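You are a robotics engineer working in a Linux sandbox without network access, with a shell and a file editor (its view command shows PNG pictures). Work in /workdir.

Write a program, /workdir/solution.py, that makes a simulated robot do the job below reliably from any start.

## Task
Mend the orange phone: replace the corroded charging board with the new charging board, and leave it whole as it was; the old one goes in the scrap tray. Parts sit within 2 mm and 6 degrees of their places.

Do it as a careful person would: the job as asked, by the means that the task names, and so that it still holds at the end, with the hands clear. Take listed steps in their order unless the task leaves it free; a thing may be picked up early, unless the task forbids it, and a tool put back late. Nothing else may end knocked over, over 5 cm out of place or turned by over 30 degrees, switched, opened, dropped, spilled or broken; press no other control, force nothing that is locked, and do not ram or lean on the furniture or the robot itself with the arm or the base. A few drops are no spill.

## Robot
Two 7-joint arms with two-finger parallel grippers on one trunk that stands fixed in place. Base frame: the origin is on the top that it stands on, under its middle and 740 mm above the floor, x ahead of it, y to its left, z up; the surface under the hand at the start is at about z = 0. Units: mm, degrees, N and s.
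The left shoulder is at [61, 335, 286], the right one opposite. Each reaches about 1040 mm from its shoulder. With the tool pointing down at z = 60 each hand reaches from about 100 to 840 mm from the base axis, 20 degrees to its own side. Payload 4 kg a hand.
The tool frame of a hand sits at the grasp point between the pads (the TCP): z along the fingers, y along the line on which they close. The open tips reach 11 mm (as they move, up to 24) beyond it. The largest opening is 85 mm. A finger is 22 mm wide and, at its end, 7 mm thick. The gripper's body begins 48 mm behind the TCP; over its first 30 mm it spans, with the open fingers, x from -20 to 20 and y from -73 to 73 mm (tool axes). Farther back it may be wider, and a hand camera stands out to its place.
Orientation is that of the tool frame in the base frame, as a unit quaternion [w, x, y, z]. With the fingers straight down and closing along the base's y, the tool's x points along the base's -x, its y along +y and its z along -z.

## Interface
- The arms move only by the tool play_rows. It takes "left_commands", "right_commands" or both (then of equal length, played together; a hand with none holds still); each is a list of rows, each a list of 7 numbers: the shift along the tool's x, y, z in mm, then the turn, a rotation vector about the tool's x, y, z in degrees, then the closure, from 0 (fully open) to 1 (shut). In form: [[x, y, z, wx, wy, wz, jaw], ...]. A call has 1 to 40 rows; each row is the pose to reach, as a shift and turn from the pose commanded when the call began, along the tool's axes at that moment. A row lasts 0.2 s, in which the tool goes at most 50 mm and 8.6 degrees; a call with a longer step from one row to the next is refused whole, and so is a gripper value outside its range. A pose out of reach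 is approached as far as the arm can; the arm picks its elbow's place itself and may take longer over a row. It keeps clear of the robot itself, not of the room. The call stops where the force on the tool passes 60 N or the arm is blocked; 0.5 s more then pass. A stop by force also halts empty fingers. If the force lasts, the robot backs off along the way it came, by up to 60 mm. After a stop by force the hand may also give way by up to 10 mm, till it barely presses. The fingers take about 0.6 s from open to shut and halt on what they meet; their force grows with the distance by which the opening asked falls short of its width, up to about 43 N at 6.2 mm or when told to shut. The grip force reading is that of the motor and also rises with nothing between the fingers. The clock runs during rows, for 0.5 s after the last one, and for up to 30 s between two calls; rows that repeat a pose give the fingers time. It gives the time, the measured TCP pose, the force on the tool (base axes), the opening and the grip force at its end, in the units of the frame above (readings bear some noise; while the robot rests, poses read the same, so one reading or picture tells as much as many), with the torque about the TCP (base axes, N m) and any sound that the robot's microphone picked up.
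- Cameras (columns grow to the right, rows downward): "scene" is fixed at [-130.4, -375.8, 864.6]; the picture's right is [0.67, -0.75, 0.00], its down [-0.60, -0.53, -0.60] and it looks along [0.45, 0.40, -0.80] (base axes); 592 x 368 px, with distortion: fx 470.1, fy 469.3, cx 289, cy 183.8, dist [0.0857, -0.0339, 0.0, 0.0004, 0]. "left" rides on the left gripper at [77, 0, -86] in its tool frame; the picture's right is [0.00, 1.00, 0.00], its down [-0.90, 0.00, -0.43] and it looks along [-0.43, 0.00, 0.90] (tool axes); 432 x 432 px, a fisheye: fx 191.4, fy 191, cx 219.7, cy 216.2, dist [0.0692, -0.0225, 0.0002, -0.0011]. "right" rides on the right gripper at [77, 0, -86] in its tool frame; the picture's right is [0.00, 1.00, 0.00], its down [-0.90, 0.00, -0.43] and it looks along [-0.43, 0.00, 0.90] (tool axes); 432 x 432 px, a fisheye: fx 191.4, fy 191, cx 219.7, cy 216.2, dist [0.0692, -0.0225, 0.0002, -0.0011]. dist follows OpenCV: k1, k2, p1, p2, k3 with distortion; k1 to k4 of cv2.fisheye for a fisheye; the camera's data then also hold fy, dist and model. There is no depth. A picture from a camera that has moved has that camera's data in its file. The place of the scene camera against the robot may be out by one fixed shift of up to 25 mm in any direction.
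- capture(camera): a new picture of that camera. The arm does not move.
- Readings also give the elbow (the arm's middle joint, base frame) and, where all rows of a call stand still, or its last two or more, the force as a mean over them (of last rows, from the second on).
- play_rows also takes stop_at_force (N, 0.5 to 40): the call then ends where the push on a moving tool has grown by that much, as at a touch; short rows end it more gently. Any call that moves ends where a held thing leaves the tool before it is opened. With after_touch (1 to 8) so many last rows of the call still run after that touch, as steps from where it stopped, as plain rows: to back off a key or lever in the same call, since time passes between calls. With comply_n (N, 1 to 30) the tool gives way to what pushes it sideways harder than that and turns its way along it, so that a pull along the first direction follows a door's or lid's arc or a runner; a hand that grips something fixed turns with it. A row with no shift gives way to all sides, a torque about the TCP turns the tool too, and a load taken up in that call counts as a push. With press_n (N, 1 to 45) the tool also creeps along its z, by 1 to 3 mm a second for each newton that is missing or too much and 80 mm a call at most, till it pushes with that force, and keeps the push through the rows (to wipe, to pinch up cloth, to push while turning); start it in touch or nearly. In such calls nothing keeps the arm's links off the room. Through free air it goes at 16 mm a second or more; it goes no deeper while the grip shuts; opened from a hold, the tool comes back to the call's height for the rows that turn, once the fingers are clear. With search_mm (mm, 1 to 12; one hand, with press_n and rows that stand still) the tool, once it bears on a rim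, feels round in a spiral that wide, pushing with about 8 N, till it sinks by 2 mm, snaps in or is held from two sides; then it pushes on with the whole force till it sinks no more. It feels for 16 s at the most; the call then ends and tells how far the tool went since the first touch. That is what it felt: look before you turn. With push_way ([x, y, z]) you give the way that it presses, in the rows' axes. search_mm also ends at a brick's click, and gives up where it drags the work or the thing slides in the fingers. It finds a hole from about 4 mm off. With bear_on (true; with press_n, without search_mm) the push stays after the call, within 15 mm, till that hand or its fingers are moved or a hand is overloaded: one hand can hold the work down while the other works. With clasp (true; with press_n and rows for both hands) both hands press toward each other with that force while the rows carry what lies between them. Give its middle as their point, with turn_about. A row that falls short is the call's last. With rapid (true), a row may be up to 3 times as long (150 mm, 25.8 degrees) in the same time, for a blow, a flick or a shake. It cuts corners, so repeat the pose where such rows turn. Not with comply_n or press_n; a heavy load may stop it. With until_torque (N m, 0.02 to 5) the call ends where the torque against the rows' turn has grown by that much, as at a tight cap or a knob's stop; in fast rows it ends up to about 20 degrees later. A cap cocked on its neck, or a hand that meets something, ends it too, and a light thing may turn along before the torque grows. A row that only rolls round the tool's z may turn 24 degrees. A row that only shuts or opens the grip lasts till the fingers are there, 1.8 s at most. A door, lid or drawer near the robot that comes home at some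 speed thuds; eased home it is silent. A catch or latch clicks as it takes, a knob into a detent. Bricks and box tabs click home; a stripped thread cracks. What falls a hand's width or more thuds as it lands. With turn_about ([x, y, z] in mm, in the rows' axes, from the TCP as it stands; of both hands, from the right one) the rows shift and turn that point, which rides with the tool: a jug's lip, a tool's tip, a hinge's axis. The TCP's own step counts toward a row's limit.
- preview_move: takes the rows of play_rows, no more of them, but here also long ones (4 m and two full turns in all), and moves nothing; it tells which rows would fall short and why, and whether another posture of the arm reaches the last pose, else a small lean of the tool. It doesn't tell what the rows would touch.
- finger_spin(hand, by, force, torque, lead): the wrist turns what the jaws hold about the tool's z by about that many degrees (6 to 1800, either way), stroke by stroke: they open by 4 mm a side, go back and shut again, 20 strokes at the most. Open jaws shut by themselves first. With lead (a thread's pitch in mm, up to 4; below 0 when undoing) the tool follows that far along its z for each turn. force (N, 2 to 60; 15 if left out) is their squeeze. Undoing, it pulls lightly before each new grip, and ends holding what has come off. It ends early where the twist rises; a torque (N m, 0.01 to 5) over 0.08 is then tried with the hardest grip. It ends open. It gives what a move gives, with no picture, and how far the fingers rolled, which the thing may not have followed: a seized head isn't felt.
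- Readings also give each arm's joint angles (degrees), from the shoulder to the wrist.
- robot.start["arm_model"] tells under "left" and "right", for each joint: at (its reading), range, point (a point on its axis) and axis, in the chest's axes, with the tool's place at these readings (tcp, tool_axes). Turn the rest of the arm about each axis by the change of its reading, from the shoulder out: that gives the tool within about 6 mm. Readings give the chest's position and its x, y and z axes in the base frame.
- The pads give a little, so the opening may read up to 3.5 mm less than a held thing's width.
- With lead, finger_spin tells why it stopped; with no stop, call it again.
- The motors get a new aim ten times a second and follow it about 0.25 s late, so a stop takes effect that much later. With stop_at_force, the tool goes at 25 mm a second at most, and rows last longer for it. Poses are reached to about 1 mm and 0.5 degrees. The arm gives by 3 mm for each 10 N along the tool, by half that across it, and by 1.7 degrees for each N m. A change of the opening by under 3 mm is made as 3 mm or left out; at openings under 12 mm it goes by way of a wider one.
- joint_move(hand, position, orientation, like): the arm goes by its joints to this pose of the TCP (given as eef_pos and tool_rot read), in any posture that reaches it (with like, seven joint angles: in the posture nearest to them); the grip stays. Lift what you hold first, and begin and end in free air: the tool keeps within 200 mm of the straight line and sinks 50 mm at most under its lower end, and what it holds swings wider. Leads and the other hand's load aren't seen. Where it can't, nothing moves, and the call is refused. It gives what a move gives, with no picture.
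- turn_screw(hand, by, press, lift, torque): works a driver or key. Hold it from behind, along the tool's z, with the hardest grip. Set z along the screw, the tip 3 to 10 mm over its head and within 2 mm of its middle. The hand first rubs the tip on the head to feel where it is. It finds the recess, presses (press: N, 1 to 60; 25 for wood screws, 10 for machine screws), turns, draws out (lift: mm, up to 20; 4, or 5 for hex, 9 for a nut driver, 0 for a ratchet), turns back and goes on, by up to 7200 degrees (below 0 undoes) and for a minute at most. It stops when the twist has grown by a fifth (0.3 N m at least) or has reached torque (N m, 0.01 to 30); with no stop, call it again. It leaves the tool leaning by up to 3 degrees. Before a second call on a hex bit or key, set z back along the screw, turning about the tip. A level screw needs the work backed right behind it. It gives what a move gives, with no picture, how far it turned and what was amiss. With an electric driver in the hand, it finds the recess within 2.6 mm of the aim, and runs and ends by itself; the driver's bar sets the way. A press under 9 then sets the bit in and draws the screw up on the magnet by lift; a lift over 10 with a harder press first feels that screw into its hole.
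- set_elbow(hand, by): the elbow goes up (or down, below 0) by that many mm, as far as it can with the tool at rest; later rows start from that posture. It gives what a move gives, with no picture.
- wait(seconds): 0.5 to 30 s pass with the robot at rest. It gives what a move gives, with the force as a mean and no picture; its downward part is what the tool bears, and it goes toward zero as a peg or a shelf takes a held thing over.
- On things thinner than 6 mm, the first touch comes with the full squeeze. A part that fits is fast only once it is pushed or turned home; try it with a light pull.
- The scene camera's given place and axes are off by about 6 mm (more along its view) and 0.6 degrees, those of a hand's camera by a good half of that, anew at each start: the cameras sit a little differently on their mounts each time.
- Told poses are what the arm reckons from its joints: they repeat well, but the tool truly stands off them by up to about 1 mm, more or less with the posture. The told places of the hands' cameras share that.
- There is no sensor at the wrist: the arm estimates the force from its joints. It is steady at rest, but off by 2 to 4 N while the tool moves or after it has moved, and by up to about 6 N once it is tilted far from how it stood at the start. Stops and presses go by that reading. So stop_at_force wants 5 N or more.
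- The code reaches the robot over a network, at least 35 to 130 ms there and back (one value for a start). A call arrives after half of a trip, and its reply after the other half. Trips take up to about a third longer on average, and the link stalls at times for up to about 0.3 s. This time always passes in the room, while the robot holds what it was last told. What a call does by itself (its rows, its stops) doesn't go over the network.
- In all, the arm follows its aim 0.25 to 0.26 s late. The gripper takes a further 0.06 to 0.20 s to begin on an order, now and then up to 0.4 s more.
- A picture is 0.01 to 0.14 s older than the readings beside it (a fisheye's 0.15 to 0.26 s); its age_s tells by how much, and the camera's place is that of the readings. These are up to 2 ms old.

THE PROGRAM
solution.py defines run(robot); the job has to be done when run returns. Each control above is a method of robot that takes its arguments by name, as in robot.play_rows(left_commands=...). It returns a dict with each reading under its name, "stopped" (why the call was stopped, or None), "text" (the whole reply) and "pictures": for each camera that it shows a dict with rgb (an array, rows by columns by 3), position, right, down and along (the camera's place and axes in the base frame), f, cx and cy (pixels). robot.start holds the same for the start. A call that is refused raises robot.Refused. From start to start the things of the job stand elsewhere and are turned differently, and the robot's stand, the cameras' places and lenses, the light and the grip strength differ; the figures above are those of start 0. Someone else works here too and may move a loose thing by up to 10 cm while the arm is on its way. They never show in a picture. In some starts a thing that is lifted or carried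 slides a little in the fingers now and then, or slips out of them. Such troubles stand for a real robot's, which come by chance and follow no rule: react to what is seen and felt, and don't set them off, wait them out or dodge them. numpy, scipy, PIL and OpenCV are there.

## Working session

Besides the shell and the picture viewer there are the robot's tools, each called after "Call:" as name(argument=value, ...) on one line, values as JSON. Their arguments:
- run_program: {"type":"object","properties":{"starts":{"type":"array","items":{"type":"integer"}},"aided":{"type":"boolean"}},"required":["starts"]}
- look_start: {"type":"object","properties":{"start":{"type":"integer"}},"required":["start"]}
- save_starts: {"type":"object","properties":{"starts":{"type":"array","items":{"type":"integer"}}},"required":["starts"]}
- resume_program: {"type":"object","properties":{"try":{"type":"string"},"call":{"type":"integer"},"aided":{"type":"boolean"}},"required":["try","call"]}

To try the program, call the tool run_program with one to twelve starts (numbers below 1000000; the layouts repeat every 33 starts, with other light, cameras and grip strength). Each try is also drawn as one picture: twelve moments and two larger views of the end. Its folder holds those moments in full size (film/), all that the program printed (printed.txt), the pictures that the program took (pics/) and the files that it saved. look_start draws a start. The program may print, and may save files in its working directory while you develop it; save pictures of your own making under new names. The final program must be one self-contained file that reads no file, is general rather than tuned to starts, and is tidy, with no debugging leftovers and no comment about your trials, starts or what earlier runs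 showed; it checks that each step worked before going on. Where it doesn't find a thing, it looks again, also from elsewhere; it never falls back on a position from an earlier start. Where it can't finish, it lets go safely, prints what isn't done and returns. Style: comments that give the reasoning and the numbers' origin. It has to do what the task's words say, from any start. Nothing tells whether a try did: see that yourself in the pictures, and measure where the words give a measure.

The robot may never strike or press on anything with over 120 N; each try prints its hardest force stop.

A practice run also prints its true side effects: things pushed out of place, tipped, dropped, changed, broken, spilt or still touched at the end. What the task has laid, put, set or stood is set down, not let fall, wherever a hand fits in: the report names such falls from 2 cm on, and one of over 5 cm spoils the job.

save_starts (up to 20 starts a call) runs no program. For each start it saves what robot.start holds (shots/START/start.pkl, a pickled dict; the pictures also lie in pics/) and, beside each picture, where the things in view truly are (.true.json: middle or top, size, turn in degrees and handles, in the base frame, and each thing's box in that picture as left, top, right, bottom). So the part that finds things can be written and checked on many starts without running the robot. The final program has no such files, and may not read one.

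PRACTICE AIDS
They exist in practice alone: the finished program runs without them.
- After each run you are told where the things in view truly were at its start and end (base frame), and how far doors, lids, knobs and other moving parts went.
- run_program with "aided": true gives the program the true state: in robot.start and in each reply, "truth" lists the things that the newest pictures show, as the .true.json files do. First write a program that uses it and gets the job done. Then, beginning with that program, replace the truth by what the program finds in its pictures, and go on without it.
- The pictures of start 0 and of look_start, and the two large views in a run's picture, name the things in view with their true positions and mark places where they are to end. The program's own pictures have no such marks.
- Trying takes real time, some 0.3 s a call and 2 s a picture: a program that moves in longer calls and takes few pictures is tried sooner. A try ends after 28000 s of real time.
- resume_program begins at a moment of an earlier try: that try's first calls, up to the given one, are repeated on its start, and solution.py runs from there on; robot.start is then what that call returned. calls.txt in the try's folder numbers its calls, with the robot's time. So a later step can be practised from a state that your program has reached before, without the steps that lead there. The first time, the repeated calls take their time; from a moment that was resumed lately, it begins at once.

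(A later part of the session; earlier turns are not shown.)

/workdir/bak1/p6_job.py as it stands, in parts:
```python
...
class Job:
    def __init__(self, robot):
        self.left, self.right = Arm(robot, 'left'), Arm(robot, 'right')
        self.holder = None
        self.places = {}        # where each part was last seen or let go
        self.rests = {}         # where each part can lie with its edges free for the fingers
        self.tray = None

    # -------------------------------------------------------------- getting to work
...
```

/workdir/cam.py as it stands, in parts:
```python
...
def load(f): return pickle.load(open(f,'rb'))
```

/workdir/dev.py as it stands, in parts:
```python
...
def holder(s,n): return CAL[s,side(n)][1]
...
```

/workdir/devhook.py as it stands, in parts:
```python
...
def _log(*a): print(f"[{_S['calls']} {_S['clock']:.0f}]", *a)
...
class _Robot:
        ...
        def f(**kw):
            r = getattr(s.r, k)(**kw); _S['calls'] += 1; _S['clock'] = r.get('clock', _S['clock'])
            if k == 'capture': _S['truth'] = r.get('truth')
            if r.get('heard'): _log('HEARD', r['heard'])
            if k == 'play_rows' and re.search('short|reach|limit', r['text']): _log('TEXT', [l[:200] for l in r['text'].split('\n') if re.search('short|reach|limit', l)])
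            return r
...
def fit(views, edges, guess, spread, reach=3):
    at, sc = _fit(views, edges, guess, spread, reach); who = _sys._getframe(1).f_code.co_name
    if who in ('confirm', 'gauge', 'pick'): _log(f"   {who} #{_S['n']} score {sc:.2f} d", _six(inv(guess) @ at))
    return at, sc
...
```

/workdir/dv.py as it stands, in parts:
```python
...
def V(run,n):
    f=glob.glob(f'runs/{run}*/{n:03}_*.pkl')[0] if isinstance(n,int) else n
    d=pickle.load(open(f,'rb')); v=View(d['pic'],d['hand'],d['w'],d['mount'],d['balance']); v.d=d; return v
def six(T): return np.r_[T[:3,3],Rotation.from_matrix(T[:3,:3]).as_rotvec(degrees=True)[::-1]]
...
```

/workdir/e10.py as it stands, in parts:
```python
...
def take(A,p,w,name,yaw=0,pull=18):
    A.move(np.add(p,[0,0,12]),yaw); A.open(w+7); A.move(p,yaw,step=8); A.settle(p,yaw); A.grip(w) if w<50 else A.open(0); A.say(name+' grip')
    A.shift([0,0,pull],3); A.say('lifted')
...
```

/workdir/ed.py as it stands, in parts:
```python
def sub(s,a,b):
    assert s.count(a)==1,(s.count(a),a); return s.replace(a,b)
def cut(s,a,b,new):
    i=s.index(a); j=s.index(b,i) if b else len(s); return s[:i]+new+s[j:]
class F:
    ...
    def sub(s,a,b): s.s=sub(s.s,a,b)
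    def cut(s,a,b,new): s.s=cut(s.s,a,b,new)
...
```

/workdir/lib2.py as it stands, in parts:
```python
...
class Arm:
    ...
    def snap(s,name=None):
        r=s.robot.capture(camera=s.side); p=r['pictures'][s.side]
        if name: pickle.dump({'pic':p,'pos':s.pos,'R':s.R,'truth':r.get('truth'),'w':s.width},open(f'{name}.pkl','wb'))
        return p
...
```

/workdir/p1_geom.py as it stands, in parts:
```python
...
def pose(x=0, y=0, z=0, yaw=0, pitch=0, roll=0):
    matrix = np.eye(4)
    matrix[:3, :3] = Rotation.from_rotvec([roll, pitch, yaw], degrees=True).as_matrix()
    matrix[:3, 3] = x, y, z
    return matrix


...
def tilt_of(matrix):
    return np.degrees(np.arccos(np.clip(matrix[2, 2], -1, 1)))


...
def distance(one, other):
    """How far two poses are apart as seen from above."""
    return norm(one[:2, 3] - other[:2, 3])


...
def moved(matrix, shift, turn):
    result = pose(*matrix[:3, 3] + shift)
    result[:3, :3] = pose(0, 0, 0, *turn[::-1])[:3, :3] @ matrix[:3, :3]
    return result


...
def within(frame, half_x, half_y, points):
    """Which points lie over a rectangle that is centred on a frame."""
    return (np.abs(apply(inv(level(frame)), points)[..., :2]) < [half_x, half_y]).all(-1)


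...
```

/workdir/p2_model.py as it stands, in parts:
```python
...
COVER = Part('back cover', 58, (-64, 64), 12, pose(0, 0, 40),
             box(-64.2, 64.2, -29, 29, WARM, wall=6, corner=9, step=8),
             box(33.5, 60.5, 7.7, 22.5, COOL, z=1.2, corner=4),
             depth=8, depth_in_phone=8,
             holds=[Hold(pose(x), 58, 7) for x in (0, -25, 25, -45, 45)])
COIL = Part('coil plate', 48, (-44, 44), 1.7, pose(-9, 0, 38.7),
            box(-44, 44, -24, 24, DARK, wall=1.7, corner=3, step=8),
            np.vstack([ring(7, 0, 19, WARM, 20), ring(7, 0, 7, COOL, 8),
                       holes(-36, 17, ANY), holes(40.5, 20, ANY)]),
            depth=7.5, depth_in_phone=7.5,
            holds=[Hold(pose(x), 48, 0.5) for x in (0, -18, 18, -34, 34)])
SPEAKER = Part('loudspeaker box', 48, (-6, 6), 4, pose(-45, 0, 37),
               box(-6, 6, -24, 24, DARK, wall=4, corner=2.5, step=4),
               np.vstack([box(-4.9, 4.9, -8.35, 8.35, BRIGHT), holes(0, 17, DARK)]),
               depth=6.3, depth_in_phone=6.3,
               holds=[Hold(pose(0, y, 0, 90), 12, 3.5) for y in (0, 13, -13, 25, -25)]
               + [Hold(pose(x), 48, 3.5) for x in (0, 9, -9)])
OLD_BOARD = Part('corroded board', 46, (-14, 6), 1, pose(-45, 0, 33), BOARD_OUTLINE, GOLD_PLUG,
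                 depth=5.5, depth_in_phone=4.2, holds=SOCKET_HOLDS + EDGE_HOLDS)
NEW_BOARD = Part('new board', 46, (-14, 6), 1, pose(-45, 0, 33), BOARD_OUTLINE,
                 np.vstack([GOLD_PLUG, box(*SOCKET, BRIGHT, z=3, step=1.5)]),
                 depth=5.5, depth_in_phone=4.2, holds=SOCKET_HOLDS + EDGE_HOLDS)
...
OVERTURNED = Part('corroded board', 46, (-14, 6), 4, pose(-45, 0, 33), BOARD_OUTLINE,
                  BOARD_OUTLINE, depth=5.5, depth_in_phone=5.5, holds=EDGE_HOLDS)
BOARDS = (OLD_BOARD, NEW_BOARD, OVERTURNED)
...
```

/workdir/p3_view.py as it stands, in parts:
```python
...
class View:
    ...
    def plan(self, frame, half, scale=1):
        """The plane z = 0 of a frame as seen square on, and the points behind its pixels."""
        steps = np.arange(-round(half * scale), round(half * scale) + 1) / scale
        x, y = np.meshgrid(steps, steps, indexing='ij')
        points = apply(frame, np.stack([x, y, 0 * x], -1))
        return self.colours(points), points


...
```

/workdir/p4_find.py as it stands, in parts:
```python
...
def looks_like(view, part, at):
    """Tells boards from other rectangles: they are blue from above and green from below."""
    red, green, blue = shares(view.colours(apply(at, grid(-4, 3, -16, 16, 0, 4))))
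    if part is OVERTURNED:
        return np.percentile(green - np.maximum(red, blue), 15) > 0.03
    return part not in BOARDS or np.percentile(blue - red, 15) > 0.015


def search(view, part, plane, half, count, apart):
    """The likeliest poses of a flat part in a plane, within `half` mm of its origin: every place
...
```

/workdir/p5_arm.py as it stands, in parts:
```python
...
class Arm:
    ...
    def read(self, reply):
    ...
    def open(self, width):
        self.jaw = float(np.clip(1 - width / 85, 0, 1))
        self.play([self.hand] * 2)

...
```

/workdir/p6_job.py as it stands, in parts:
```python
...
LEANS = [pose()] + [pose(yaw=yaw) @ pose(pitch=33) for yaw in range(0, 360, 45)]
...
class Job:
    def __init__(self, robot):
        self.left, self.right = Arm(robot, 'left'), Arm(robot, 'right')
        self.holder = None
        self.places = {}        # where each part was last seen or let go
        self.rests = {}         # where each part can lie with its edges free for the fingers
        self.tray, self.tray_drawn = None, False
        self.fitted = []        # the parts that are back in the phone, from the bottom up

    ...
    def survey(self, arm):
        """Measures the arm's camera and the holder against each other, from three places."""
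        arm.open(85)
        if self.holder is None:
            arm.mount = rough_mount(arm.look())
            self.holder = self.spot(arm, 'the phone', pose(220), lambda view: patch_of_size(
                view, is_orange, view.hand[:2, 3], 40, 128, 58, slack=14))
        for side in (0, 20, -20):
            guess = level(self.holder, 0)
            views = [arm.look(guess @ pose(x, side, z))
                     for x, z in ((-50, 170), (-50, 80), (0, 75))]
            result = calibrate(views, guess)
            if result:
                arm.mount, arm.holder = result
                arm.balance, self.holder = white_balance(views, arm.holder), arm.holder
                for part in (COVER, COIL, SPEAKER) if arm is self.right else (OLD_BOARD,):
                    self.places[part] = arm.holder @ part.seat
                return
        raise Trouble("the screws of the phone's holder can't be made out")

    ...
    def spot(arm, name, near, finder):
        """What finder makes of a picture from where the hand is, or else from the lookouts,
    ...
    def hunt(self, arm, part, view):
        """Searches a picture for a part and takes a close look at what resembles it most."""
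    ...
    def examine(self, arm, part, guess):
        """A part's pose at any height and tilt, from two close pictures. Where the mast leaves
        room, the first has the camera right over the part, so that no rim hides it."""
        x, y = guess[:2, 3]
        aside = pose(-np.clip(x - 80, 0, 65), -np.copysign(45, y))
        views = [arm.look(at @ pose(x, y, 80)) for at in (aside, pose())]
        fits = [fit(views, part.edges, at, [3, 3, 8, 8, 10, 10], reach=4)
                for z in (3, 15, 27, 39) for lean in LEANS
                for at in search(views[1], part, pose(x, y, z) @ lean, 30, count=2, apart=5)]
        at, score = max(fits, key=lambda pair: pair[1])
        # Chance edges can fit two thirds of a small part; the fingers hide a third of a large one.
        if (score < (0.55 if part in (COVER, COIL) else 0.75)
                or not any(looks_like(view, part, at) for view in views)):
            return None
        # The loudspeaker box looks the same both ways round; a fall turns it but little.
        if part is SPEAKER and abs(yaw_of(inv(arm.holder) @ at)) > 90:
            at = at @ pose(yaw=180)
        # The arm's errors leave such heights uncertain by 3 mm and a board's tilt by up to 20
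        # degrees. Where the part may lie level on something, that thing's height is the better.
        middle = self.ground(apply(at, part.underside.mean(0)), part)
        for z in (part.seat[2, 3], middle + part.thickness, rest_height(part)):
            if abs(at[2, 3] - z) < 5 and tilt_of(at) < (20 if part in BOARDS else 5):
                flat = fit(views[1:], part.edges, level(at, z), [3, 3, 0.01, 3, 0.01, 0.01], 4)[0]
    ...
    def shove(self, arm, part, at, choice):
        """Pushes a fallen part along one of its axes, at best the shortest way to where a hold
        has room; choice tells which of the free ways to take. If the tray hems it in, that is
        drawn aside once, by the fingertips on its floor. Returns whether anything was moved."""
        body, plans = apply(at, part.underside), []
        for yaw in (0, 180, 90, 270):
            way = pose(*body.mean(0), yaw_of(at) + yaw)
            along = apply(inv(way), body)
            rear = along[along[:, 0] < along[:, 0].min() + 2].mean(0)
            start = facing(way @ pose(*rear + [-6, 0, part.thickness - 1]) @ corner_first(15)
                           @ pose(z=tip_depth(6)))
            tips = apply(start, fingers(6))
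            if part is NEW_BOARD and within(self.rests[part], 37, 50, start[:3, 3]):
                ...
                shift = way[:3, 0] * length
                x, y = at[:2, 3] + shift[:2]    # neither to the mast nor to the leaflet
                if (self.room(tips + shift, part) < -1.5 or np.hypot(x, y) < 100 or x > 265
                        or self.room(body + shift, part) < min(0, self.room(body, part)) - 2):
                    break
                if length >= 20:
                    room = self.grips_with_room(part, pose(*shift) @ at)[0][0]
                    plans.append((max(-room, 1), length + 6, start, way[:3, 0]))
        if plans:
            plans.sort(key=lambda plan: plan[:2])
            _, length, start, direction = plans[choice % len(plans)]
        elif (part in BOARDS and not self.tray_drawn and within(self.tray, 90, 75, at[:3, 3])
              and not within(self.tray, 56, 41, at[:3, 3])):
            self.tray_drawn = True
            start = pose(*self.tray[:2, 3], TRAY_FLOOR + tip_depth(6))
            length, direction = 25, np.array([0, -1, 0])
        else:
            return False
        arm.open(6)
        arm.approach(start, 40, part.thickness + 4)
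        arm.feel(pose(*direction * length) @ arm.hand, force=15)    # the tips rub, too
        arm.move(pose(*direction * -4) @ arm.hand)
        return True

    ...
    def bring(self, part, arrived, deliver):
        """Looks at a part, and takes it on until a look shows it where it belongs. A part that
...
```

```bash
cd /workdir && cat mk.sh devhook.py h1.py dv.py y8.py y6.py; ls runs | tail -30
```

```text
cd /workdir; cat p1_geom.py p2_model.py p3_view.py p4_find.py p5_arm.py p6_job.py devhook.py > solution.py; [ -n "$1" ] && echo "$1" >> solution.py; python -c "import solution"


# ---- DEV HOOK
import re, pickle as _pk, sys as _sys, traceback as _tb
np.set_printoptions(precision=1, suppress=True, linewidth=200)
_S = dict(n=0, clock=0, truth=None, calls=0)
_TN = {COVER: 'oran', COIL: 'coil', SPEAKER: 'loud', OLD_BOARD: 'corr', NEW_BOARD: 'new ', OVERTURNED: 'corr'}
def _six(T): return np.r_[T[:3, 3], Rotation.from_matrix(T[:3, :3]).as_rotvec(degrees=True)[::-1]]
def _log(*a): print(f"[{_S['calls']} {_S['clock']:.0f}]", *a)
def _true(part, T=None):
    return ''.join(f"T({t['centre'][0]:.0f},{t['centre'][1]:.0f},{t['centre'][2]:.0f} y{t['yaw'] + 90:.0f} t{t['tilt']:.0f})" for t in (T or _S['truth'] or []) if t['name'][:4] == _TN[part] and 'centre' in t)
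class _Robot:
    def __init__(s, r): s.r = r; s.start = r.start; s.Refused = r.Refused
    def __getattr__(s, k):
        def f(**kw):
            r = getattr(s.r, k)(**kw); _S['calls'] += 1; _S['clock'] = r.get('clock', _S['clock'])
            if k == 'capture': _S['truth'] = r.get('truth')
            if r.get('heard'): _log('HEARD', r['heard'])
            if k == 'play_rows' and re.search('short|reach|limit', r['text']): _log('TEXT', [l[:200] for l in r['text'].split('\n') if re.search('short|reach|limit', l)])
            return r
        return f
_look = Arm.look
def _look2(self, *g):
    v = _look(self, *g); _S['n'] += 1; who = _sys._getframe(1).f_code.co_name; j = _S['job']
    _pk.dump(dict(pic=v.picture, hand=v.hand, w=v.opening, mount=self.mount, balance=self.balance, holder=self.holder, grasp=self.grasp, truth=_S['truth'], calls=_S['calls'],
                  tray=j.tray, rests={_TN[p]: a for p, a in j.rests.items()}, places={_TN[p]: a for p, a in j.places.items()}), open(f"{_S['n']:03}_{who.strip('<>')}.pkl", 'wb'))
    return v
Arm.look = _look2
_fit = fit
def fit(views, edges, guess, spread, reach=3):
    at, sc = _fit(views, edges, guess, spread, reach); who = _sys._getframe(1).f_code.co_name
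    if who in ('confirm', 'gauge', 'pick'): _log(f"   {who} #{_S['n']} score {sc:.2f} d", _six(inv(guess) @ at))
    return at, sc
def _wrap(cls, name, after=None, before=None):
    f = getattr(cls, name); static = isinstance(cls.__dict__[name], staticmethod)
    def g(*a, **k):
        if before: before(*a)
        r = f(*a, **k)
        if after: after(r, *a)
        return r
    setattr(cls, name, staticmethod(g) if static else g)
_wrap(Job, '__init__', lambda r, s, *a: _S.update(job=s))
_wrap(Arm, 'feel', lambda r, s, g, *a: _log(f'   feel {r}', _six(s.hand), 'left', norm(gap(s.hand, g)[0]).round(1), 'F', np.array(s.force)))
_wrap(Job, 'locate', lambda r, s, arm, part: _log('LOC', part.name, _six(r), _true(part), *(('seat', _six(inv(arm.holder @ part.seat) @ r)[:4]) if seated(arm, part, r) else ())))
_wrap(Job, 'examine', lambda r, s, arm, part, g: _log(f"   examine #{_S['n']}", part.name, _six(g), None if r is None else _six(r)))
_wrap(Job, 'pick', lambda r, s, arm, part, at: _log('PICK', part.name, _six(arm.grasp), 'w', arm.opening, 'depth', round(arm.grasp[2, 3] + tip_depth(arm.held_width), 1)))
def _ret(s, arm, part, at, f):
    G = s.grips_with_room(part, at); H = [e for e in G if e[0] >= -2] or G; r, h, g = H[f % len(H)]
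    _log('TRY', f, 'at', _six(at).round(), f"#{_S['n']}", f'{len(H)} best {G[0][0]} use {r} w{h.width:.0f}', _six(h.spot)[:2].round(), _six(g)[3:].round())
_wrap(Job, 'retrieve', lambda r, s, arm, part, *a: _log('GOT', arm.held_width), _ret)
_wrap(Job, 'shove', lambda r, s, arm, part, *a: _log('SHOVE', r, _six(arm.hand).round()))
_wrap(Job, 'survey', lambda r, s, arm: _log('SURVEY', arm.side, _six(arm.holder), arm.mount))
_wrap(Job, 'find_rest', lambda r, s, arm, part: _log('REST', part.name, _six(s.rests.get(part, s.tray))[:4]))
INJECT = 0; SEED = 0; MOST = 2; SPAN = (0.1, 1)
_move = Arm.move; _done = {}
def _move2(self, *goals, step=40):
    fr = _sys._getframe(1)
    if INJECT and fr.f_code.co_name == 'carry' and len(goals) > 6:
        part = fr.f_locals['part']; key = (part, _sys._getframe(2).f_code.co_name == 'insert')
        rng = _S.setdefault('rng', np.random.default_rng(int(abs(_S['seed']) * 10) + SEED))
        if _done.get(key, 0) < MOST and rng.random() < INJECT.get(_TN[part], 0):
            _done[key] = _done.get(key, 0) + 1
            rows = [row for a, b in zip((self.hand, *goals), goals) for row in line(a, b, step)]
            k = max(1, int(rng.uniform(*SPAN) * len(rows))); [self.play(rows[:k][i:i + 40]) for i in range(0, k, 40)]; j = self.jaw; g, self.grasp = self.grasp, None
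            self.jaw = 1 - (self.opening + 5) / 85; self.play((rows[k:] + 2 * rows[-1:])[:2]); self.jaw = j; self.play([self.hand] * 3); self.grasp = g
            T = [_true(part, self.robot.capture(camera=c).get('truth')) for c in (self.side, 'scene')]
            _log('DROP', part.name, rows[k - 1][:3, 3].round(), T[0] or T[1])
            raise Trouble('injected')
    _move(self, *goals, step=step)
Arm.move = _move2
_run = run
def run(robot):
    _S['seed'] = robot.start['left_eef_pos'][0] + robot.start['right_eef_pos'][1]
    try: _run(_Robot(robot))
    except Exception: print(_tb.format_exc()[-700:])
    _log('END'); print('\n' * 3000)
ATTEMPTS=12; SEED=5; MOST=99; SPAN=(0.15,0.9); INJECT={'corr':1}
_scrap=Job.scrap; _bring=Job.bring
def _b2(s,part,*a): _S['last']=part; return _bring(s,part,*a)
Job.bring=_b2
_lg=Job.let_go
def _lg2(s,arm,part):
    if part in BOARDS: INJECT.clear()
    _lg(s,arm,part)
Job.let_go=_lg2
def _loop(s,_):
    _scrap(s,_); arm=s.left
    for k in range(5):
        part=_S['last']; s.places[part]=s.places.pop(OLD_BOARD)
        for f in range(4):
            try: s.retrieve(arm,part,s.locate(arm,part),f); break
            except Trouble: s.let_go(arm,part)
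        else: break
        try:
            s.carry(arm,part,arm.holder@part.seat@pose(12)); INJECT['corr']=1; s.lay_down(arm,part)
        except Trouble: s.let_go(arm,part)
        _log('EPISODE',k)
        order=(OLD_BOARD, OVERTURNED, OLD_BOARD)
        for part in order:
            with suppress(Lost):
                s.bring(part, s.scrapped, s.lay_down); s.places[OLD_BOARD]=s.places.pop(part); break
        else: raise Lost('not found')
    print('is mended'); raise Trouble('injected end')
Job.scrap=_loop
import pickle,glob,sys
exec(''.join(open(f).read() for f in ['p1_geom.py','p2_model.py','p3_view.py','p4_find.py','p5_arm.py','p6_job.py']))
np.set_printoptions(precision=1,suppress=True,linewidth=170)
from mont import mont
def V(run,n):
    f=glob.glob(f'runs/{run}*/{n:03}_*.pkl')[0] if isinstance(n,int) else n
    d=pickle.load(open(f,'rb')); v=View(d['pic'],d['hand'],d['w'],d['mount'],d['balance']); v.d=d; return v
def six(T): return np.r_[T[:3,3],Rotation.from_matrix(T[:3,:3]).as_rotvec(degrees=True)[::-1]]
def plan(v,at,half,sc): return np.ascontiguousarray(v.plan(at,half,sc)[0][::-1,::-1,::-1].clip(0,255).astype(np.uint8))
def draw(v,edges,at,half=35,sc=6):
    im=plan(v,at,half,sc)
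    P=apply(at,silhouette(v,edges,at)); ok=v.sees(P); e=apply(inv(at),v.camera[:3,3]); Q=apply(inv(at),P); Q=e+(Q-e)*(e[2]/(e[2]-Q[:,2]))[:,None]
    for q,k in zip(Q,ok): cv2.circle(im,(int(round((half-q[1])*sc)),int(round((half-q[0])*sc))),1,(0,255,0) if k else (0,0,255),-1)
    return im
from y6 import *
import glob
ims=[]
for n in (190,191,194):
    v=V('065_start79',n); ims.append(plan(v,pose(183,-113,9),40,4.5))
v=V('065_start78',166); ims.append(plan(v,pose(139,8,39),40,4.5)); print(glob.glob('runs/065_start78/16[4-7]*pkl'))
cv2.imwrite('v/a.png',np.hstack(ims))
for n in (191,194):
    vs=[V('065_start79',n-1),V('065_start79',n)]; x,y=vs[1].hand[:2,3]; part=OLD_BOARD
    F=sorted([fit(vs, part.edges, at, [3, 3, 8, 8, 10, 10], reach=4) for z in (3, 15, 27, 39) for lean in LEANS for at in search(vs[1], part, pose(x, y, z) @ lean, 30, count=2, apart=5)],key=lambda p:-p[1])
    for at,s in F[:3]: print(round(s,2),six(at),round(tilt_of(at)),looks_like(vs[1],part,at))
from dv import *
import time
class A:
    def __init__(s,vs): s.vs=list(vs); s.holder=vs[0].d['holder']
    def look(s,g=None): return s.vs.pop(0)
TN={'oran':COVER,'coil':COIL,'loud':SPEAKER,'corr':OLD_BOARD,'new ':NEW_BOARD}
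def job(v):
    j=Job.__new__(Job); d=v.d; j.holder=d['holder']; j.tray=d['tray']; j.rests={TN[k]:a for k,a in d['rests'].items()}; j.places={TN[k]:a for k,a in d['places'].items()}; return j
def ex(run,n,key,part=None):
    vs=[V(run,n-1),V(run,n)]; t=time.time(); r=job(vs[1]).examine(A(vs),part or TN[key],vs[1].hand)
    T=[(t['centre'],t['yaw']+90,t['tilt']) for t in vs[1].d['truth'] if t['name'][:4]==key]
    print(run,n,None if r is None else (six(r),round(tilt_of(r))),T,round(time.time()-t,1),'s')
if __name__=='__main__':
    ex('042_start43',21,'coil'); ex('042_start43',25,'coil'); ex('042_start43',10,'oran'); ex('042_start48',85,'corr'); ex('042_start48',89,'corr'); ex('042_start45',25,'corr'); ex('042_start44',46,'new ');ex('042_start44',29,'loud')
061_start63
061_start64
062_start55
062_start62
062_start65
062_start66
062_start67
062_start68
063_start69
063_start70
063_start71
063_start72
063_start73
063_start74
063_start75
063_start76
063_start77
063_start78
063_start79
063_start80
064_start78
065_start63
065_start70
065_start78
065_start79
066_start50
066_start63
066_start73
066_start76
066_start79
```

```bash
cd /workdir && for s in 76 50; do echo == $s; grep -v '^$' runs/066_start$s/printed.txt | tail -32 | cut -c1-190; ls runs/066_start$s/*.pkl | tail -40 | xargs -n1 basename | tr '\n' ' '; done
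```

```text
== 76
[645 1231] GOT 9.0
[651 1241] DROP corroded board [170.  -1.  70.] T(168,-9,39 y256 t0)
[653 1243] EPISODE 4
[659 1251]    examine #172 corroded board [ 166.8  -12.8   36.6 -104.6    2.8    3.6] None
[665 1264]    examine #175 corroded board [ 166.4  -12.1   34.5 -103.4    2.7   -5.2] None
[671 1277]    examine #178 corroded board [ 165.8   -8.6   33.9 -102.9    1.3   -4.4] None
[676 1293] TEXT ['left hand out of reach, approached as far as the arm can: row 2 (row 2: joint 4 at its end (1 is at the shoulder); short by 7.0 mm and 0.0 degrees)']
[679 1296] TEXT ['left hand out of reach, approached as far as the arm can: row 2 (row 2: joint 4 at its end (1 is at the shoulder); short by 9.0 mm and 0.0 degrees)']
[681 1297]    examine #182 corroded board [ 98.4 205.2  12.4   0.7   8.5   0.5] None
[688 1318] TEXT ['left hand out of reach, approached as far as the arm can: row 3 (row 3: joint 4 at its end (1 is at the shoulder); short by 18.0 mm and 0.0 degrees)']
[690 1319]    examine #186 corroded board [ 96.5 132.1   9.4   2.5   7.6  -2.9] None
[691 1326] TEXT ['left hand out of reach, approached as far as the arm can: row 2 (row 2: joint 4 at its end (1 is at the shoulder); short by 9.0 mm and 0.0 degrees)']
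[694 1329] TEXT ['left hand out of reach, approached as far as the arm can: row 2 (row 2: joint 4 at its end (1 is at the shoulder); short by 11.0 mm and 0.0 degrees)']
[696 1330]    examine #188 corroded board [ 97.3 208.5  10.3   1.7  10.9  -1.9] None
[724 1383]    examine #202 corroded board [ 165.8   -8.    32.5 -102.8    2.3   -4.1] None
[732 1402]    examine #206 corroded board [ 165.   -12.1   30.2 -104.9    1.9   -3.6] None
[735 1413] TEXT ['left hand out of reach, approached as far as the arm can: row 3 (row 3: joint 4 at its end (1 is at the shoulder); short by 29.0 mm and 0.0 degrees)']
[738 1415] TEXT ['left hand out of reach, approached as far as the arm can: row 2 (row 2: joint 4 at its end (1 is at the shoulder); short by 9.0 mm and 0.0 degrees)']
[740 1417]    examine #209 corroded board [ 98.  203.4  12.7   1.5   7.9  -2.3] None
[745 1430] TEXT ['left hand out of reach, approached as far as the arm can: row 3 (row 3: joint 4 at its end (1 is at the shoulder); short by 11.0 mm and 0.0 degrees)']
[747 1431]    examine #212 corroded board [116.5 137.8  33.3   2.4  -1.2  -1.7] None
[748 1439] TEXT ['left hand out of reach, approached as far as the arm can: row 3 (row 3: joint 4 at its end (1 is at the shoulder); short by 34.0 mm and 0.0 degrees)']
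[751 1441] TEXT ['left hand out of reach, approached as far as the arm can: row 2 (row 2: joint 4 at its end (1 is at the shoulder); short by 5.0 mm and 0.0 degrees)']
[753 1442]    examine #214 corroded board [115.9 198.4  33.3   0.3   1.3   0.6] None
[754 1449] TEXT ['left hand out of reach, approached as far as the arm can: row 3 (row 3: joint 4 at its end (1 is at the shoulder); short by 9.0 mm and 0.0 degrees)']
[757 1451] TEXT ['left hand out of reach, approached as far as the arm can: row 2 (row 2: joint 4 at its end (1 is at the shoulder); short by 11.0 mm and 0.0 degrees)']
[759 1453]    examine #216 corroded board [ 97.2 171.6   9.3  -0.5   8.1   2.6] None
[762 1463] TEXT ['left hand out of reach, approached as far as the arm can: row 2 (row 2: joint 4 at its end (1 is at the shoulder); short by 34.0 mm and 0.0 degrees)']
[765 1466] TEXT ['left hand out of reach, approached as far as the arm can: row 2 (row 2: joint 4 at its end (1 is at the shoulder); short by 12.0 mm and 0.0 degrees)']
[767 1467]    examine #219 corroded board [ 96.5 202.9   9.9  -0.4   0.2   1.8] None
Stopped: not found. Not done: scrap the corroded board, put in the new board, put back the loudspeaker box, put back the coil plate, put back and press home the back cover
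[769 1485] END
180_spot.pkl 181_examine.pkl 182_examine.pkl 183_spot.pkl 184_spot.pkl 185_examine.pkl 186_examine.pkl 187_examine.pkl 188_examine.pkl 189_spot.pkl 190_spot.pkl 191_spot.pkl 192_spot.pkl 193_spot.pkl 194_spot.pkl 195_spot.pkl 196_spot.pkl 197_spot.pkl 198_spot.pkl 199_spot.pkl 200_spot.pkl 201_examine.pkl 202_examine.pkl 203_spot.pkl 204_spot.pkl 205_examine.pkl 206_examine.pkl 207_spot.pkl 208_examine.pkl 209_examine.pkl 210_spot.pkl 211_examine.pkl 212_examine.pkl 213_examine.pkl 214_examine.pkl 215_examine.pkl 216_examine.pkl 217_spot.pkl 218_examine.pkl 219_examine.pkl == 50
[502 910] DROP corroded board [149.   1.  71.] T(151,0,37 y3 t36)
[504 912] EPISODE 4
[515 933] TEXT ['left hand out of reach, approached as far as the arm can: row 2 (row 2: joint 4 at its end (1 is at the shoulder); short by 7.0 mm and 0.0 degrees)']
[518 936] TEXT ['left hand out of reach, approached as far as the arm can: row 2 (row 2: joint 4 at its end (1 is at the shoulder); short by 8.0 mm and 0.0 degrees)']
[520 937]    examine #105 corroded board [ 99.1 200.3  11.5   1.6   8.   -2.8] None
[523 947] TEXT ['left hand out of reach, approached as far as the arm can: row 3 (row 3: joint 4 at its end (1 is at the shoulder); short by 11.0 mm and 0.0 degrees)']
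[525 948]    examine #107 corroded board [101.  130.2  14.7  -0.1   5.1  -0.1] None
[530 966] TEXT ['left hand out of reach, approached as far as the arm can: row 2 (row 2: joint 4 at its end (1 is at the shoulder); short by 32.0 mm and 0.0 degrees)']
[533 968] TEXT ['left hand out of reach, approached as far as the arm can: row 2 (row 2: joint 4 at its end (1 is at the shoulder); short by 14.0 mm and 0.0 degrees)']
[535 970]    examine #111 corroded board [ 95.9 207.    5.    0.2  -2.5   0.7] None
[538 980] TEXT ['left hand out of reach, approached as far as the arm can: row 3 (row 3: joint 4 at its end (1 is at the shoulder); short by 8.0 mm and 0.0 degrees)']
[540 982]    examine #113 corroded board [ 96.4 129.    5.8   1.1  -4.9  -2.6] None
[545 997] TEXT ['left hand out of reach, approached as far as the arm can: row 3 (row 3: joint 4 at its end (1 is at the shoulder); short by 11.0 mm and 0.0 degrees)']
[547 998]    examine #116 corroded board [116.3 136.9  32.    2.8  -1.7  -2.7] None
[548 1006] TEXT ['left hand out of reach, approached as far as the arm can: row 2 (row 2: joint 4 at its end (1 is at the shoulder); short by 7.0 mm and 0.0 degrees)']
[551 1009] TEXT ['left hand out of reach, approached as far as the arm can: row 2 (row 2: joint 4 at its end (1 is at the shoulder); short by 8.0 mm and 0.0 degrees)']
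[553 1010]    examine #118 corroded board [ 97.4 202.6   8.4   1.    4.7   0.1] None
[556 1019] TEXT ['left hand out of reach, approached as far as the arm can: row 2 (row 2: joint 4 at its end (1 is at the shoulder); short by 27.0 mm and 0.0 degrees)']
[558 1021]    examine #120 corroded board [ 97.5 169.5   8.2   0.4   3.8  -0.6] None
[587 1080] TEXT ['left hand out of reach, approached as far as the arm can: row 3 (row 3: joint 4 at its end (1 is at the shoulder); short by 27.0 mm and 0.0 degrees)']
[590 1082] TEXT ['left hand out of reach, approached as far as the arm can: row 2 (row 2: joint 4 at its end (1 is at the shoulder); short by 7.0 mm and 0.0 degrees)']
[592 1084]    examine #136 corroded board [ 97.1 201.1   8.3   1.    5.6  -1.5] None
[597 1096] TEXT ['left hand out of reach, approached as far as the arm can: row 3 (row 3: joint 4 at its end (1 is at the shoulder); short by 9.0 mm and 0.0 degrees)']
[599 1097]    examine #139 corroded board [ 99.3 131.4  10.5   4.3   5.8  -3.7] None
[600 1103] TEXT ['left hand out of reach, approached as far as the arm can: row 3 (row 3: joint 4 at its end (1 is at the shoulder); short by 32.0 mm and 0.0 degrees)']
[603 1106] TEXT ['left hand out of reach, approached as far as the arm can: row 2 (row 2: joint 4 at its end (1 is at the shoulder); short by 6.0 mm and 0.0 degrees)']
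[605 1107]    examine #141 corroded board [116.6 199.   33.1   1.1  -4.1  -0.6] None
[608 1118] TEXT ['left hand out of reach, approached as far as the arm can: row 2 (row 2: joint 4 at its end (1 is at the shoulder); short by 34.0 mm and 0.0 degrees)']
[611 1122] TEXT ['left hand out of reach, approached as far as the arm can: row 2 (row 2: joint 4 at its end (1 is at the shoulder); short by 12.0 mm and 0.0 degrees)']
[613 1124]    examine #144 corroded board [ 96.3 203.7   5.9   0.2   0.4  -0.2] None
Stopped: not found. Not done: scrap the corroded board, put in the new board, put back the loudspeaker box, put back the coil plate, put back and press home the back cover
[615 1142] END
105_examine.pkl 106_examine.pkl 107_examine.pkl 108_spot.pkl 109_spot.pkl 110_examine.pkl 111_examine.pkl 112_examine.pkl 113_examine.pkl 114_spot.pkl 115_examine.pkl 116_examine.pkl 117_examine.pkl 118_examine.pkl 119_examine.pkl 120_examine.pkl 121_spot.pkl 122_spot.pkl 123_spot.pkl 124_spot.pkl 125_spot.pkl 126_spot.pkl 127_spot.pkl 128_spot.pkl 129_spot.pkl 130_spot.pkl 131_spot.pkl 132_spot.pkl 133_spot.pkl 134_spot.pkl 135_examine.pkl 136_examine.pkl 137_spot.pkl 138_examine.pkl 139_examine.pkl 140_examine.pkl 141_examine.pkl 142_spot.pkl 143_examine.pkl 144_examine.pkl 
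```

```bash
cd /workdir && ls runs/066_start50/09[5-9]*.pkl runs/066_start50/10[0-4]*.pkl; cat > y9.py <<'E'
from y6 import *
import glob
ims=[]
for n in (171,172):
    v=V('066_start76',n); ims.append(plan(v,pose(165,-9,39),45,4.2))
for n in (99,100):
    v=V('066_start50',n); ims.append(plan(v,pose(151,0,37),45,4.2))
cv2.imwrite('v/a.png',np.hstack(ims))
for n in (172,175,178):
    vs=[V('066_start76',n-1),V('066_start76',n)]; x,y=vs[1].hand[:2,3]; part=OLD_BOARD
    F=sorted([fit(vs, part.edges, at, [3, 3, 8, 8, 10, 10], reach=4) for z in (3, 15, 27, 39) for lean in LEANS for at in search(vs[1], part, pose(x, y, z) @ lean, 30, count=2, apart=5)],key=lambda p:-p[1])
    for at,s in F[:3]: print(round(s,2),six(at),round(tilt_of(at)),[looks_like(v,part,at) for v in vs])
E
python y9.py
```

```text
runs/066_start50/095_confirm.pkl
runs/066_start50/096_spot.pkl
runs/066_start50/097_spot.pkl
runs/066_start50/098_confirm.pkl
runs/066_start50/099_spot.pkl
runs/066_start50/100_spot.pkl
runs/066_start50/101_spot.pkl
runs/066_start50/102_spot.pkl
runs/066_start50/103_spot.pkl
runs/066_start50/104_examine.pkl
0.64 [ 167.2  -11.9   37.7 -104.6    3.6    6. ] 6 [np.True_, np.True_]
0.6 [157.2  15.9  20.4  -1.4  -2.8   5.6] 6 [np.False_, np.False_]
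0.57 [ 163.3  -12.    31.3 -114.7   32.4    2.4] 27 [np.True_, np.True_]
0.68 [ 167.2  -11.9   37.4 -104.5    3.1    5. ] 5 [np.True_, np.True_]
0.65 [ 163.7  -12.    31.3 -113.1   29.5    3.4] 25 [np.True_, np.True_]
0.62 [185.4  14.4  14.8   0.2 -33.1   4. ] 33 [np.False_, np.False_]
0.69 [ 167.   -11.8   37.  -104.6    3.9    5.1] 6 [np.True_, np.True_]
0.69 [ 167.   -11.8   37.  -104.4    3.9    6.3] 6 [np.True_, np.True_]
0.67 [187.6  12.1  21.5   0.9 -33.   -0.4] 33 [np.False_, np.False_]
```

View /workdir/v/a.png

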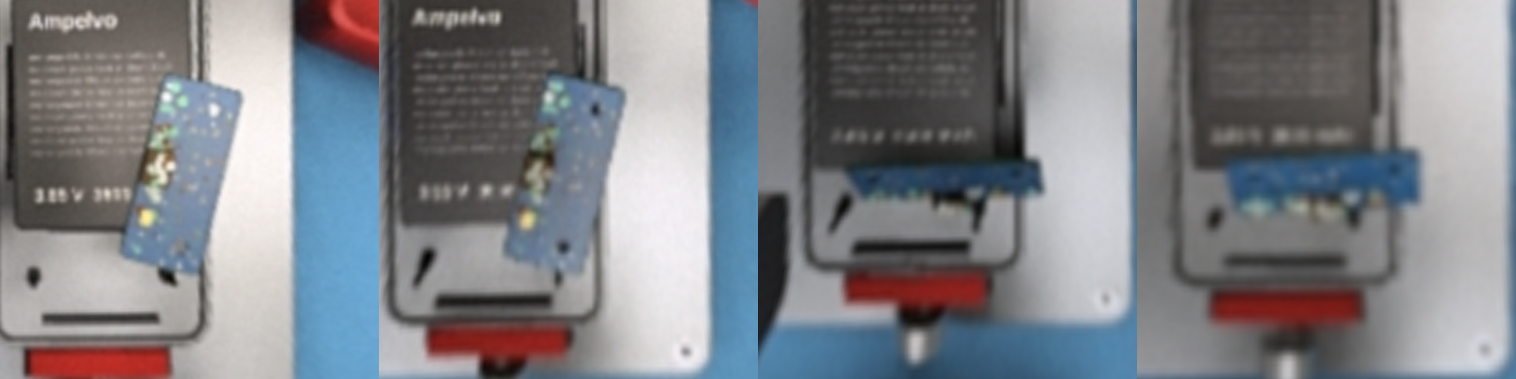

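```bash
cd /workdir && cat > y9.py <<'E'
from y6 import *
part=OLD_BOARD
for n in (99,100,101,102):
    view=V('066_start50',n)
    print(n,six(view.hand))
    for z in (8,34):
        C=search(view, part, pose(*view.hand[:2, 3], z), 150, count=10, apart=20)
        for k,at in enumerate(C):
            if distance(at,pose(151,0))<35:
                a,s=fit([view], part.edges, at, [3, 3, 8, 8, 5, 5])
                print('  ',z,k,six(at)[:4],looks_like(view,part,at),round(s,2),six(a))
E
python y9.py
```

```text
99 [158.1 -15.6  70.2   0.   -0.2   0.3]
   8 6 [140.1   1.4   8.    0. ] False 0.6 [139.2   2.7   8.4   6.6 -11.9  -5.8]
   34 0 [137.1   3.4  34.  -19.3] False 0.43 [136.4   4.9  31.6  -1.2   9.  -16.4]
   34 7 [159.1   1.4  34.    0. ] False 0.57 [161.5   1.6  40.3   6.9 -16.7  -6.6]
100 [130.2   0.9 150.7   0.    0.2  -0.1]
   8 0 [120.2   7.9   8.    0. ] False 0.76 [122.9   7.2  19.1   0.1 -15.5  -0.3]
   8 3 [151.2  -4.1   8.  -11.9] False 0.67 [148.8  -3.7  -0.5  -7.7  -8.6  -1.3]
   8 4 [163.2  12.9   8.    0. ] False 0.74 [166.   10.8  27.   -0.7 -27.9   3.6]
   34 0 [131.2   7.9  34.    0. ] False 0.79 [125.6   7.5  25.8   2.3 -17.9  -3.6]
   34 3 [154.2   2.9  34.   14.8] True 0.36 [154.7   1.9  33.4  14.1  -3.2   4.1]
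101 [ 130.6 -151.1  149.4    0.    -0.2    0.2]
   8 3 [176.6  -4.1   8.  -93.3] False 0.69 [177.7  -7.   11.8 -87.3  -2.9  -7.2]
   34 1 [130.6  -1.1  34.    0. ] False 0.79 [127.2   2.9  30.9   0.3 -18.4  -0.2]
102 [  69.8 -169.4  150.5    0.     0.2   -0.2]
   34 2 [131.8 -19.4  34.  -85.9] False 0.52 [131.3 -17.8  33.  -88.3  -9.9  -0.9]
   34 3 [156.8 -22.4  34.  -93.3] False 0.64 [158.7 -23.7  35.9 -89.4  -7.   -6.3]
```

```bash
cd /workdir && cat exp.sh exphook.py x15.py ed.py; sed -n '498,506p' runs/066_start50/calls.txt | cut -c1-200; sed -n '649,655p' runs/066_start76/calls.txt | cut -c1-200
```

```text
cd /workdir; cat p1_geom.py p2_model.py p3_view.py p4_find.py p5_arm.py p6_job.py exphook.py $1 > solution.py; python -c "import solution"

import pickle as _pk, traceback as _tb
np.set_printoptions(precision=1, suppress=True, linewidth=200)
def six(T): return np.r_[T[:3, 3], Rotation.from_matrix(T[:3, :3]).as_rotvec(degrees=True)[::-1]]
_n=[0]
def tell(a, key, tag=''):
    r=a.robot.capture(camera=a.side); T=[t for t in r['truth'] if t['name'].startswith(key) and 'centre' in t]
    if not T: T=[t for t in a.robot.capture(camera='scene')['truth'] if t['name'].startswith(key) and 'centre' in t]
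    _n[0]+=1
    _pk.dump(dict(pic=r['pictures'][a.side],hand=a.hand,w=a.opening,mount=a.mount,balance=a.balance,holder=a.holder,grasp=a.grasp,truth=r['truth']),open(f'{_n[0]:03}_x.pkl','wb'))
    print(f'#{_n[0]}',tag,'hand',six(a.hand),'w',a.opening,'F',a.force,[(t['centre'],t['yaw']+90,t['tilt'],t['foot_top_z']) for t in T])
    return T[0] if T else None
def run(robot):
    try: exp(robot)
    except Exception: print(_tb.format_exc()[-900:])
    print('\n'*3000)
def exp(robot):
    j=Job(robot); a=j.left; a.at_work=True; a.jaw=1-43/85
    j.holder=a.holder=pose(186.8,10,0); j.tray=pose(245.3,-109.5,24,18.4); j.rests[NEW_BOARD]=pose(45.3,-139.7,14,-14.1); j.places[NEW_BOARD]=pose(49.2,-140.7,14,-14.1)
    a.grasp=pose(0.1,0,-18.2); a.held_width=46
    mv=a.move
    def move(*g,step=40):
        print(np.array([x[:3,3] for x in g]).round(1).T)
        g=[raised(x,UP) for x in g]
        mv(*g,step=step)
    a.move=move
    try: j.carry(a,OLD_BOARD,pose(245.3,-109.5,5,0))
    except Trouble as t: print(t)
    print(a.hand[:3,3],a.opening)
UP=15
def sub(s,a,b):
    assert s.count(a)==1,(s.count(a),a); return s.replace(a,b)
def cut(s,a,b,new):
    i=s.index(a); j=s.index(b,i) if b else len(s); return s[:i]+new+s[j:]
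class F:
    def __init__(s,f): s.f=f
    def __enter__(s): s.s=open(s.f).read(); return s
    def sub(s,a,b): s.s=sub(s.s,a,b)
    def cut(s,a,b,new): s.s=cut(s.s,a,b,new)
    def __exit__(s,t,*a):
        if t is None: open(s.f,'w').write(s.s)
498 907.6 s play_rows
499 908.6 s play_rows
500 910.0 s play_rows
501 910.0 s capture
502 910.1 s capture
503 911.3 s play_rows
504 912.3 s play_rows
505 913.9 s play_rows
506 914.0 s capture
649 1240.7 s play_rows
650 1240.7 s capture
651 1240.8 s capture
652 1241.9 s play_rows
653 1242.9 s play_rows
654 1244.5 s play_rows
655 1244.5 s capture
```

```bash
cd /workdir && cat > /tmp/e.py <<'E'
from ed import *
with F('p6_job.py') as f:
    f.sub("""        self.tray, self.tray_drawn = None, False
""","""        self.tray = None
""")
    f.sub("""        has room; choice tells which of the free ways to take. If the tray hems it in, that is
        drawn aside once, by the fingertips on its floor. Returns whether anything was moved.\"\"\"
""","""        has room; choice tells which of the free ways to take. Returns whether there was one.\"\"\"
""")
    f.cut("""        if plans:
            plans.sort""","""        arm.open(6)
""","""        if not plans:
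            return False
        plans.sort(key=lambda plan: plan[:2])
        _, length, start, direction = plans[choice % len(plans)]
""")
    f.sub("""            arm.open(85)
            at = self.spot(arm, f'the {part.name}', arm.hand,
                           lambda view: self.hunt(arm, part, view))
""","""            arm.open(85)
            near = arm.hand
            try:
                at = self.spot(arm, f'the {part.name}', near,
                               lambda view: self.hunt(arm, part, view))
            except Lost:
                # A part that leans steeply escapes the search for a flat one. It would lie
                # under the place where the hand lost it.
                at = self.examine(arm, part, near)
                if at is None:
                    raise
""")
    f.sub("""        # Chance edges can fit two thirds of a small part; the fingers hide a third of a large one.
        if (score < (0.55 if part in (COVER, COIL) else 0.75)
                or not any(looks_like(view, part, at) for view in views)):
            return None
""","""        # Chance edges can fit two thirds of a small part, but on the holder only a board is
        # coloured like one. Of a large part the fingers hide a third.
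        plain = part in (COVER, COIL) or (part in BOARDS and within(arm.holder, 70, 45, at[:3, 3]))
        if (score < (0.55 if plain else 0.75)
                or not any(looks_like(view, part, at) for view in views)):
            return None
""")
E
python /tmp/e.py; cat > x16.py <<'E'
def run(robot):
    global _S
    robot=_Robot(robot)
    try:
        j=Job(robot); a=j.left; a.at_work=True; a.jaw=0.3; D=_pk.loads(DATA)
        T={'oran':COVER,'coil':COIL,'loud':SPEAKER,'corr':OLD_BOARD,'new ':NEW_BOARD}
        j.holder=a.holder=np.array(D['holder']); a.mount=np.array(D['mount']); a.balance=np.array(D['balance']); j.tray=np.array(D['tray'])
        j.rests={T[k]:np.array(v) for k,v in D['rests'].items()}; j.places={T[k]:np.array(v) for k,v in D['places'].items()}
        for part in (OLD_BOARD, OVERTURNED, OLD_BOARD):
            with suppress(Lost):
                j.bring(part, j.scrapped, j.lay_down); print('DONE'); break
    except Exception: print(_tb.format_exc()[-700:])
    _log('END'); print('\n' * 3000)
E
cat > res.sh <<'E'
# usage: res.sh pklfile xfile
cd /workdir; python - "$1" > /tmp/d.txt <<'P'
import pickle,sys,numpy as np
d=pickle.load(open(sys.argv[1],'rb'))
L=lambda x: {k:L(v) for k,v in x.items()} if isinstance(x,dict) else (None if x is None else np.asarray(x).round(4).tolist())
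print('DATA=',repr(pickle.dumps({k:L(d[k]) for k in ('holder','mount','balance','tray','rests','places')})))
P
sh mk.sh "$(cat /tmp/d.txt $2)" 2>/dev/null; cat p1_geom.py p2_model.py p3_view.py p4_find.py p5_arm.py p6_job.py devhook.py /tmp/d.txt $2 > solution.py; python -c "import solution"
E
sh res.sh runs/066_start50/099_spot.pkl x16.py
```

```text
(no output)
```

Call:
resume_program(try="066_start50", call=504, aided=true)

```text
start 50: the program ran to its end; ended at 991 s after 41 calls; force stops 0; side effects: none; picture: runs/067_start50/film.png
truly, at the start (base frame, mm): new charging board middle [74.0, -186.0, 15.0], turned -84.0 degrees; phone body middle [187.0, 10.0, 31.0], turned -90.0 degrees; orange back cover middle [187.0, 10.0, 34.0], turned -90.0 degrees; scrap tray top [231.0, -135.0, 4.0], turned -134.0 degrees; leaflet middle [478.0, -128.0, 133.0], turned -86.0 degrees; scrap tray middle [231.0, -135.0, 12.0], turned -134.0 degrees; parts board middle [177.0, 195.0, 7.0], turned -90.0 degrees
truly, at the end (base frame, mm): rugged phone battery middle [184.0, 10.0, 32.0], turned -90.0 degrees; new charging board middle [74.0, -186.0, 15.0], turned -84.0 degrees; loudspeaker box middle [207.0, 240.0, 15.0], turned -90.0 degrees; coil plate middle [177.0, 161.0, 14.0], turned -90.0 degrees; phone body middle [187.0, 10.0, 31.0], turned -90.0 degrees; orange back cover middle [55.0, 164.0, 6.0], turned 0.0 degrees; corroded charging board middle [229.0, -135.0, 6.0], turned -93.0 degrees; scrap tray top [231.0, -135.0, 4.0], turned -134.0 degrees; scrap tray middle [231.0, -135.0, 12.0], turned -134.0 degrees; parts board middle [74.0, -186.0, 7.0], turned -84.0 degrees; leaflet middle [478.0, -128.0, 133.0], turned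 -86.0 degrees; parts board middle [177.0, 195.0, 7.0], turned -90.0 degrees
```

```bash
cd /workdir && grep -v '^$' runs/067_start50/printed.txt | grep -v TEXT | cut -c1-190; sh res.sh runs/066_start76/171_examine.pkl x16.py
```

```text
[8 922]    examine #4 corroded board [149.4   1.8  18.8  20.    4.3  -1.6] None
[14 936]    examine #7 corroded board [154.2  -1.3  37.8  19.8  -3.1  -6.2] [155.5   0.6  40.4   4.8 -35.9  -2.1]
[14 936] LOC corroded board [155.5   0.6  40.4   4.8 -35.9  -2.1] T(151,0,37 y3 t36)
[16 943] REST corroded board [ 231.5 -135.    24.    46. ]
[16 943] TRY 0 at [156.   1.  40.   5. -36.  -2.] #8 2 best 0 use 0 w46 [8. 0.] [ 4. -0. -3.]
[24 964]    feel True [161.2   1.8  58.7   3.7   0.1  -3.1] left 2.7 F [-0.7 -1.9 -0.9]
[29 970]    feel False [161.2   2.9  66.9   4.    0.1  -3.2] left 1.7 F [-0.2 -1.8  0.3]
[29 970] GOT 46.0
[34 985]    feel True [ 243.7 -135.2   28.3   -0.5   20.     0.2] left 13.2 F [ 0.6 -1.3  0.4]
[38 989]    confirm #10 score 0.83 d [ 1.4 -0.3 -0.  -2.3 -0.  -0. ]
[38 989] LOC corroded board [ 233.  -135.4    5.    -2.9   -0.    -0. ] T(229,-135,6 y-3 t0)
DONE
[41 991] END
```

Call:
resume_program(try="066_start76", call=653, aided=true)

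```text
start 76: the program ran to its end; ended at 1303 s after 31 calls; force stops 0; side effects: none; picture: runs/068_start76/film.png
truly, at the start (base frame, mm): new charging board middle [87.0, -158.0, 15.0], turned -90.0 degrees; phone body middle [187.0, 10.0, 31.0], turned -90.0 degrees; orange back cover middle [187.0, 10.0, 34.0], turned -90.0 degrees; scrap tray top [245.0, -115.0, 4.0], turned 157.0 degrees; leaflet middle [482.0, -3.0, 133.0], turned -98.0 degrees; scrap tray middle [245.0, -115.0, 12.0], turned 157.0 degrees; parts board middle [177.0, 195.0, 7.0], turned -90.0 degrees
truly, at the end (base frame, mm): rugged phone battery middle [184.0, 10.0, 32.0], turned -89.0 degrees; new charging board middle [87.0, -158.0, 15.0], turned -90.0 degrees; loudspeaker box middle [207.0, 240.0, 15.0], turned -90.0 degrees; coil plate middle [176.0, 161.0, 14.0], turned -90.0 degrees; phone body middle [187.0, 10.0, 31.0], turned -90.0 degrees; orange back cover middle [54.0, 165.0, 6.0], turned 0.0 degrees; corroded charging board middle [249.0, -115.0, 6.0], turned 90.0 degrees; scrap tray top [246.0, -116.0, 4.0], turned 157.0 degrees; scrap tray middle [246.0, -116.0, 12.0], turned 157.0 degrees; parts board middle [87.0, -158.0, 7.0], turned -90.0 degrees; leaflet middle [482.0, -3.0, 133.0], turned -98.0 degrees; parts board middle [177.0, 195.0, 7.0], turned -90.0 degrees
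```

```bash
cd /workdir && cat > p0_head.py <<'E'
"""Replaces the corroded charging board of the orange phone.

The phone lies face down in a holder. Its back cover is clipped on; under that the coil plate,
the loudspeaker box and the charging board lie stacked on pins. The parts come out from the top
down, the old board goes into the scrap tray, and the new one and the others go in from the
bottom up. Last, the cover is pressed till its clips snap.

The pins leave little more than 1 mm of play, less than the error of the cameras' given places.
So each arm first measures its own camera against its fingers and the holder's screws, and from
then on finds parts by fitting their edges to its pictures. Heights are felt, not trusted.
Every step is a loop of looking and acting that ends only when a picture shows the part where
it belongs; so a part that has slipped or been moved is searched for and taken up again.

Units are mm, degrees and N, in the base frame. The sizes of the parts and fixtures are measured
ones; where these things stand is taken from the pictures.
"""
E
cat > build.sh <<'E'
cd /workdir; cat p0_head.py p1_geom.py p2_model.py p3_view.py p4_find.py p5_arm.py p6_job.py > solution.py; python -c "import solution"
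E
sh build.sh; awk 'length>100{print FILENAME": "FNR": "length}' p?_*.py; python -m pyflakes solution.py 2>&1 | head; python - <<'E'
import ast,re,collections
s=open('/workdir/solution.py').read(); t=ast.parse(s)
names=collections.Counter(re.findall(r'[A-Za-z_]\w*',s))
defs=set()
for n in ast.walk(t):
    if isinstance(n,(ast.FunctionDef,ast.ClassDef)): defs.add(n.name)
    if isinstance(n,ast.Name) and isinstance(n.ctx,ast.Store): defs.add(n.id)
    if isinstance(n,ast.Attribute) and isinstance(n.ctx,ast.Store): defs.add(n.attr)
    if isinstance(n,ast.arg): defs.add(n.arg)
print([d for d in defs if names[d]<2])
# unused locals / args
for f in ast.walk(t):
    if isinstance(f,ast.FunctionDef):
        st={n.id for n in ast.walk(f) if isinstance(n,ast.Name) and isinstance(n.ctx,ast.Store)}|{a.arg for a in f.args.args}
        ld={n.id for n in ast.walk(f) if isinstance(n,ast.Name) and isinstance(n.ctx,ast.Load)}
        u=st-ld-{'_','self'}
        if u: print(f.name,u)
        sh=st&{n.name for n in t.body if isinstance(n,ast.FunctionDef)}
        if sh: print('shadow',f.name,sh)
E
```

```text
p2_model.py: 56: 101
p6_job.py: 61: 101
python3.13: No module named pyflakes
[]
shadow calibrate {'moved'}
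shadow silhouette {'facing'}
shadow match_edges {'run'}
shadow fit {'moved'}
shadow misfits {'moved'}
shadow misfits {'moved'}
```

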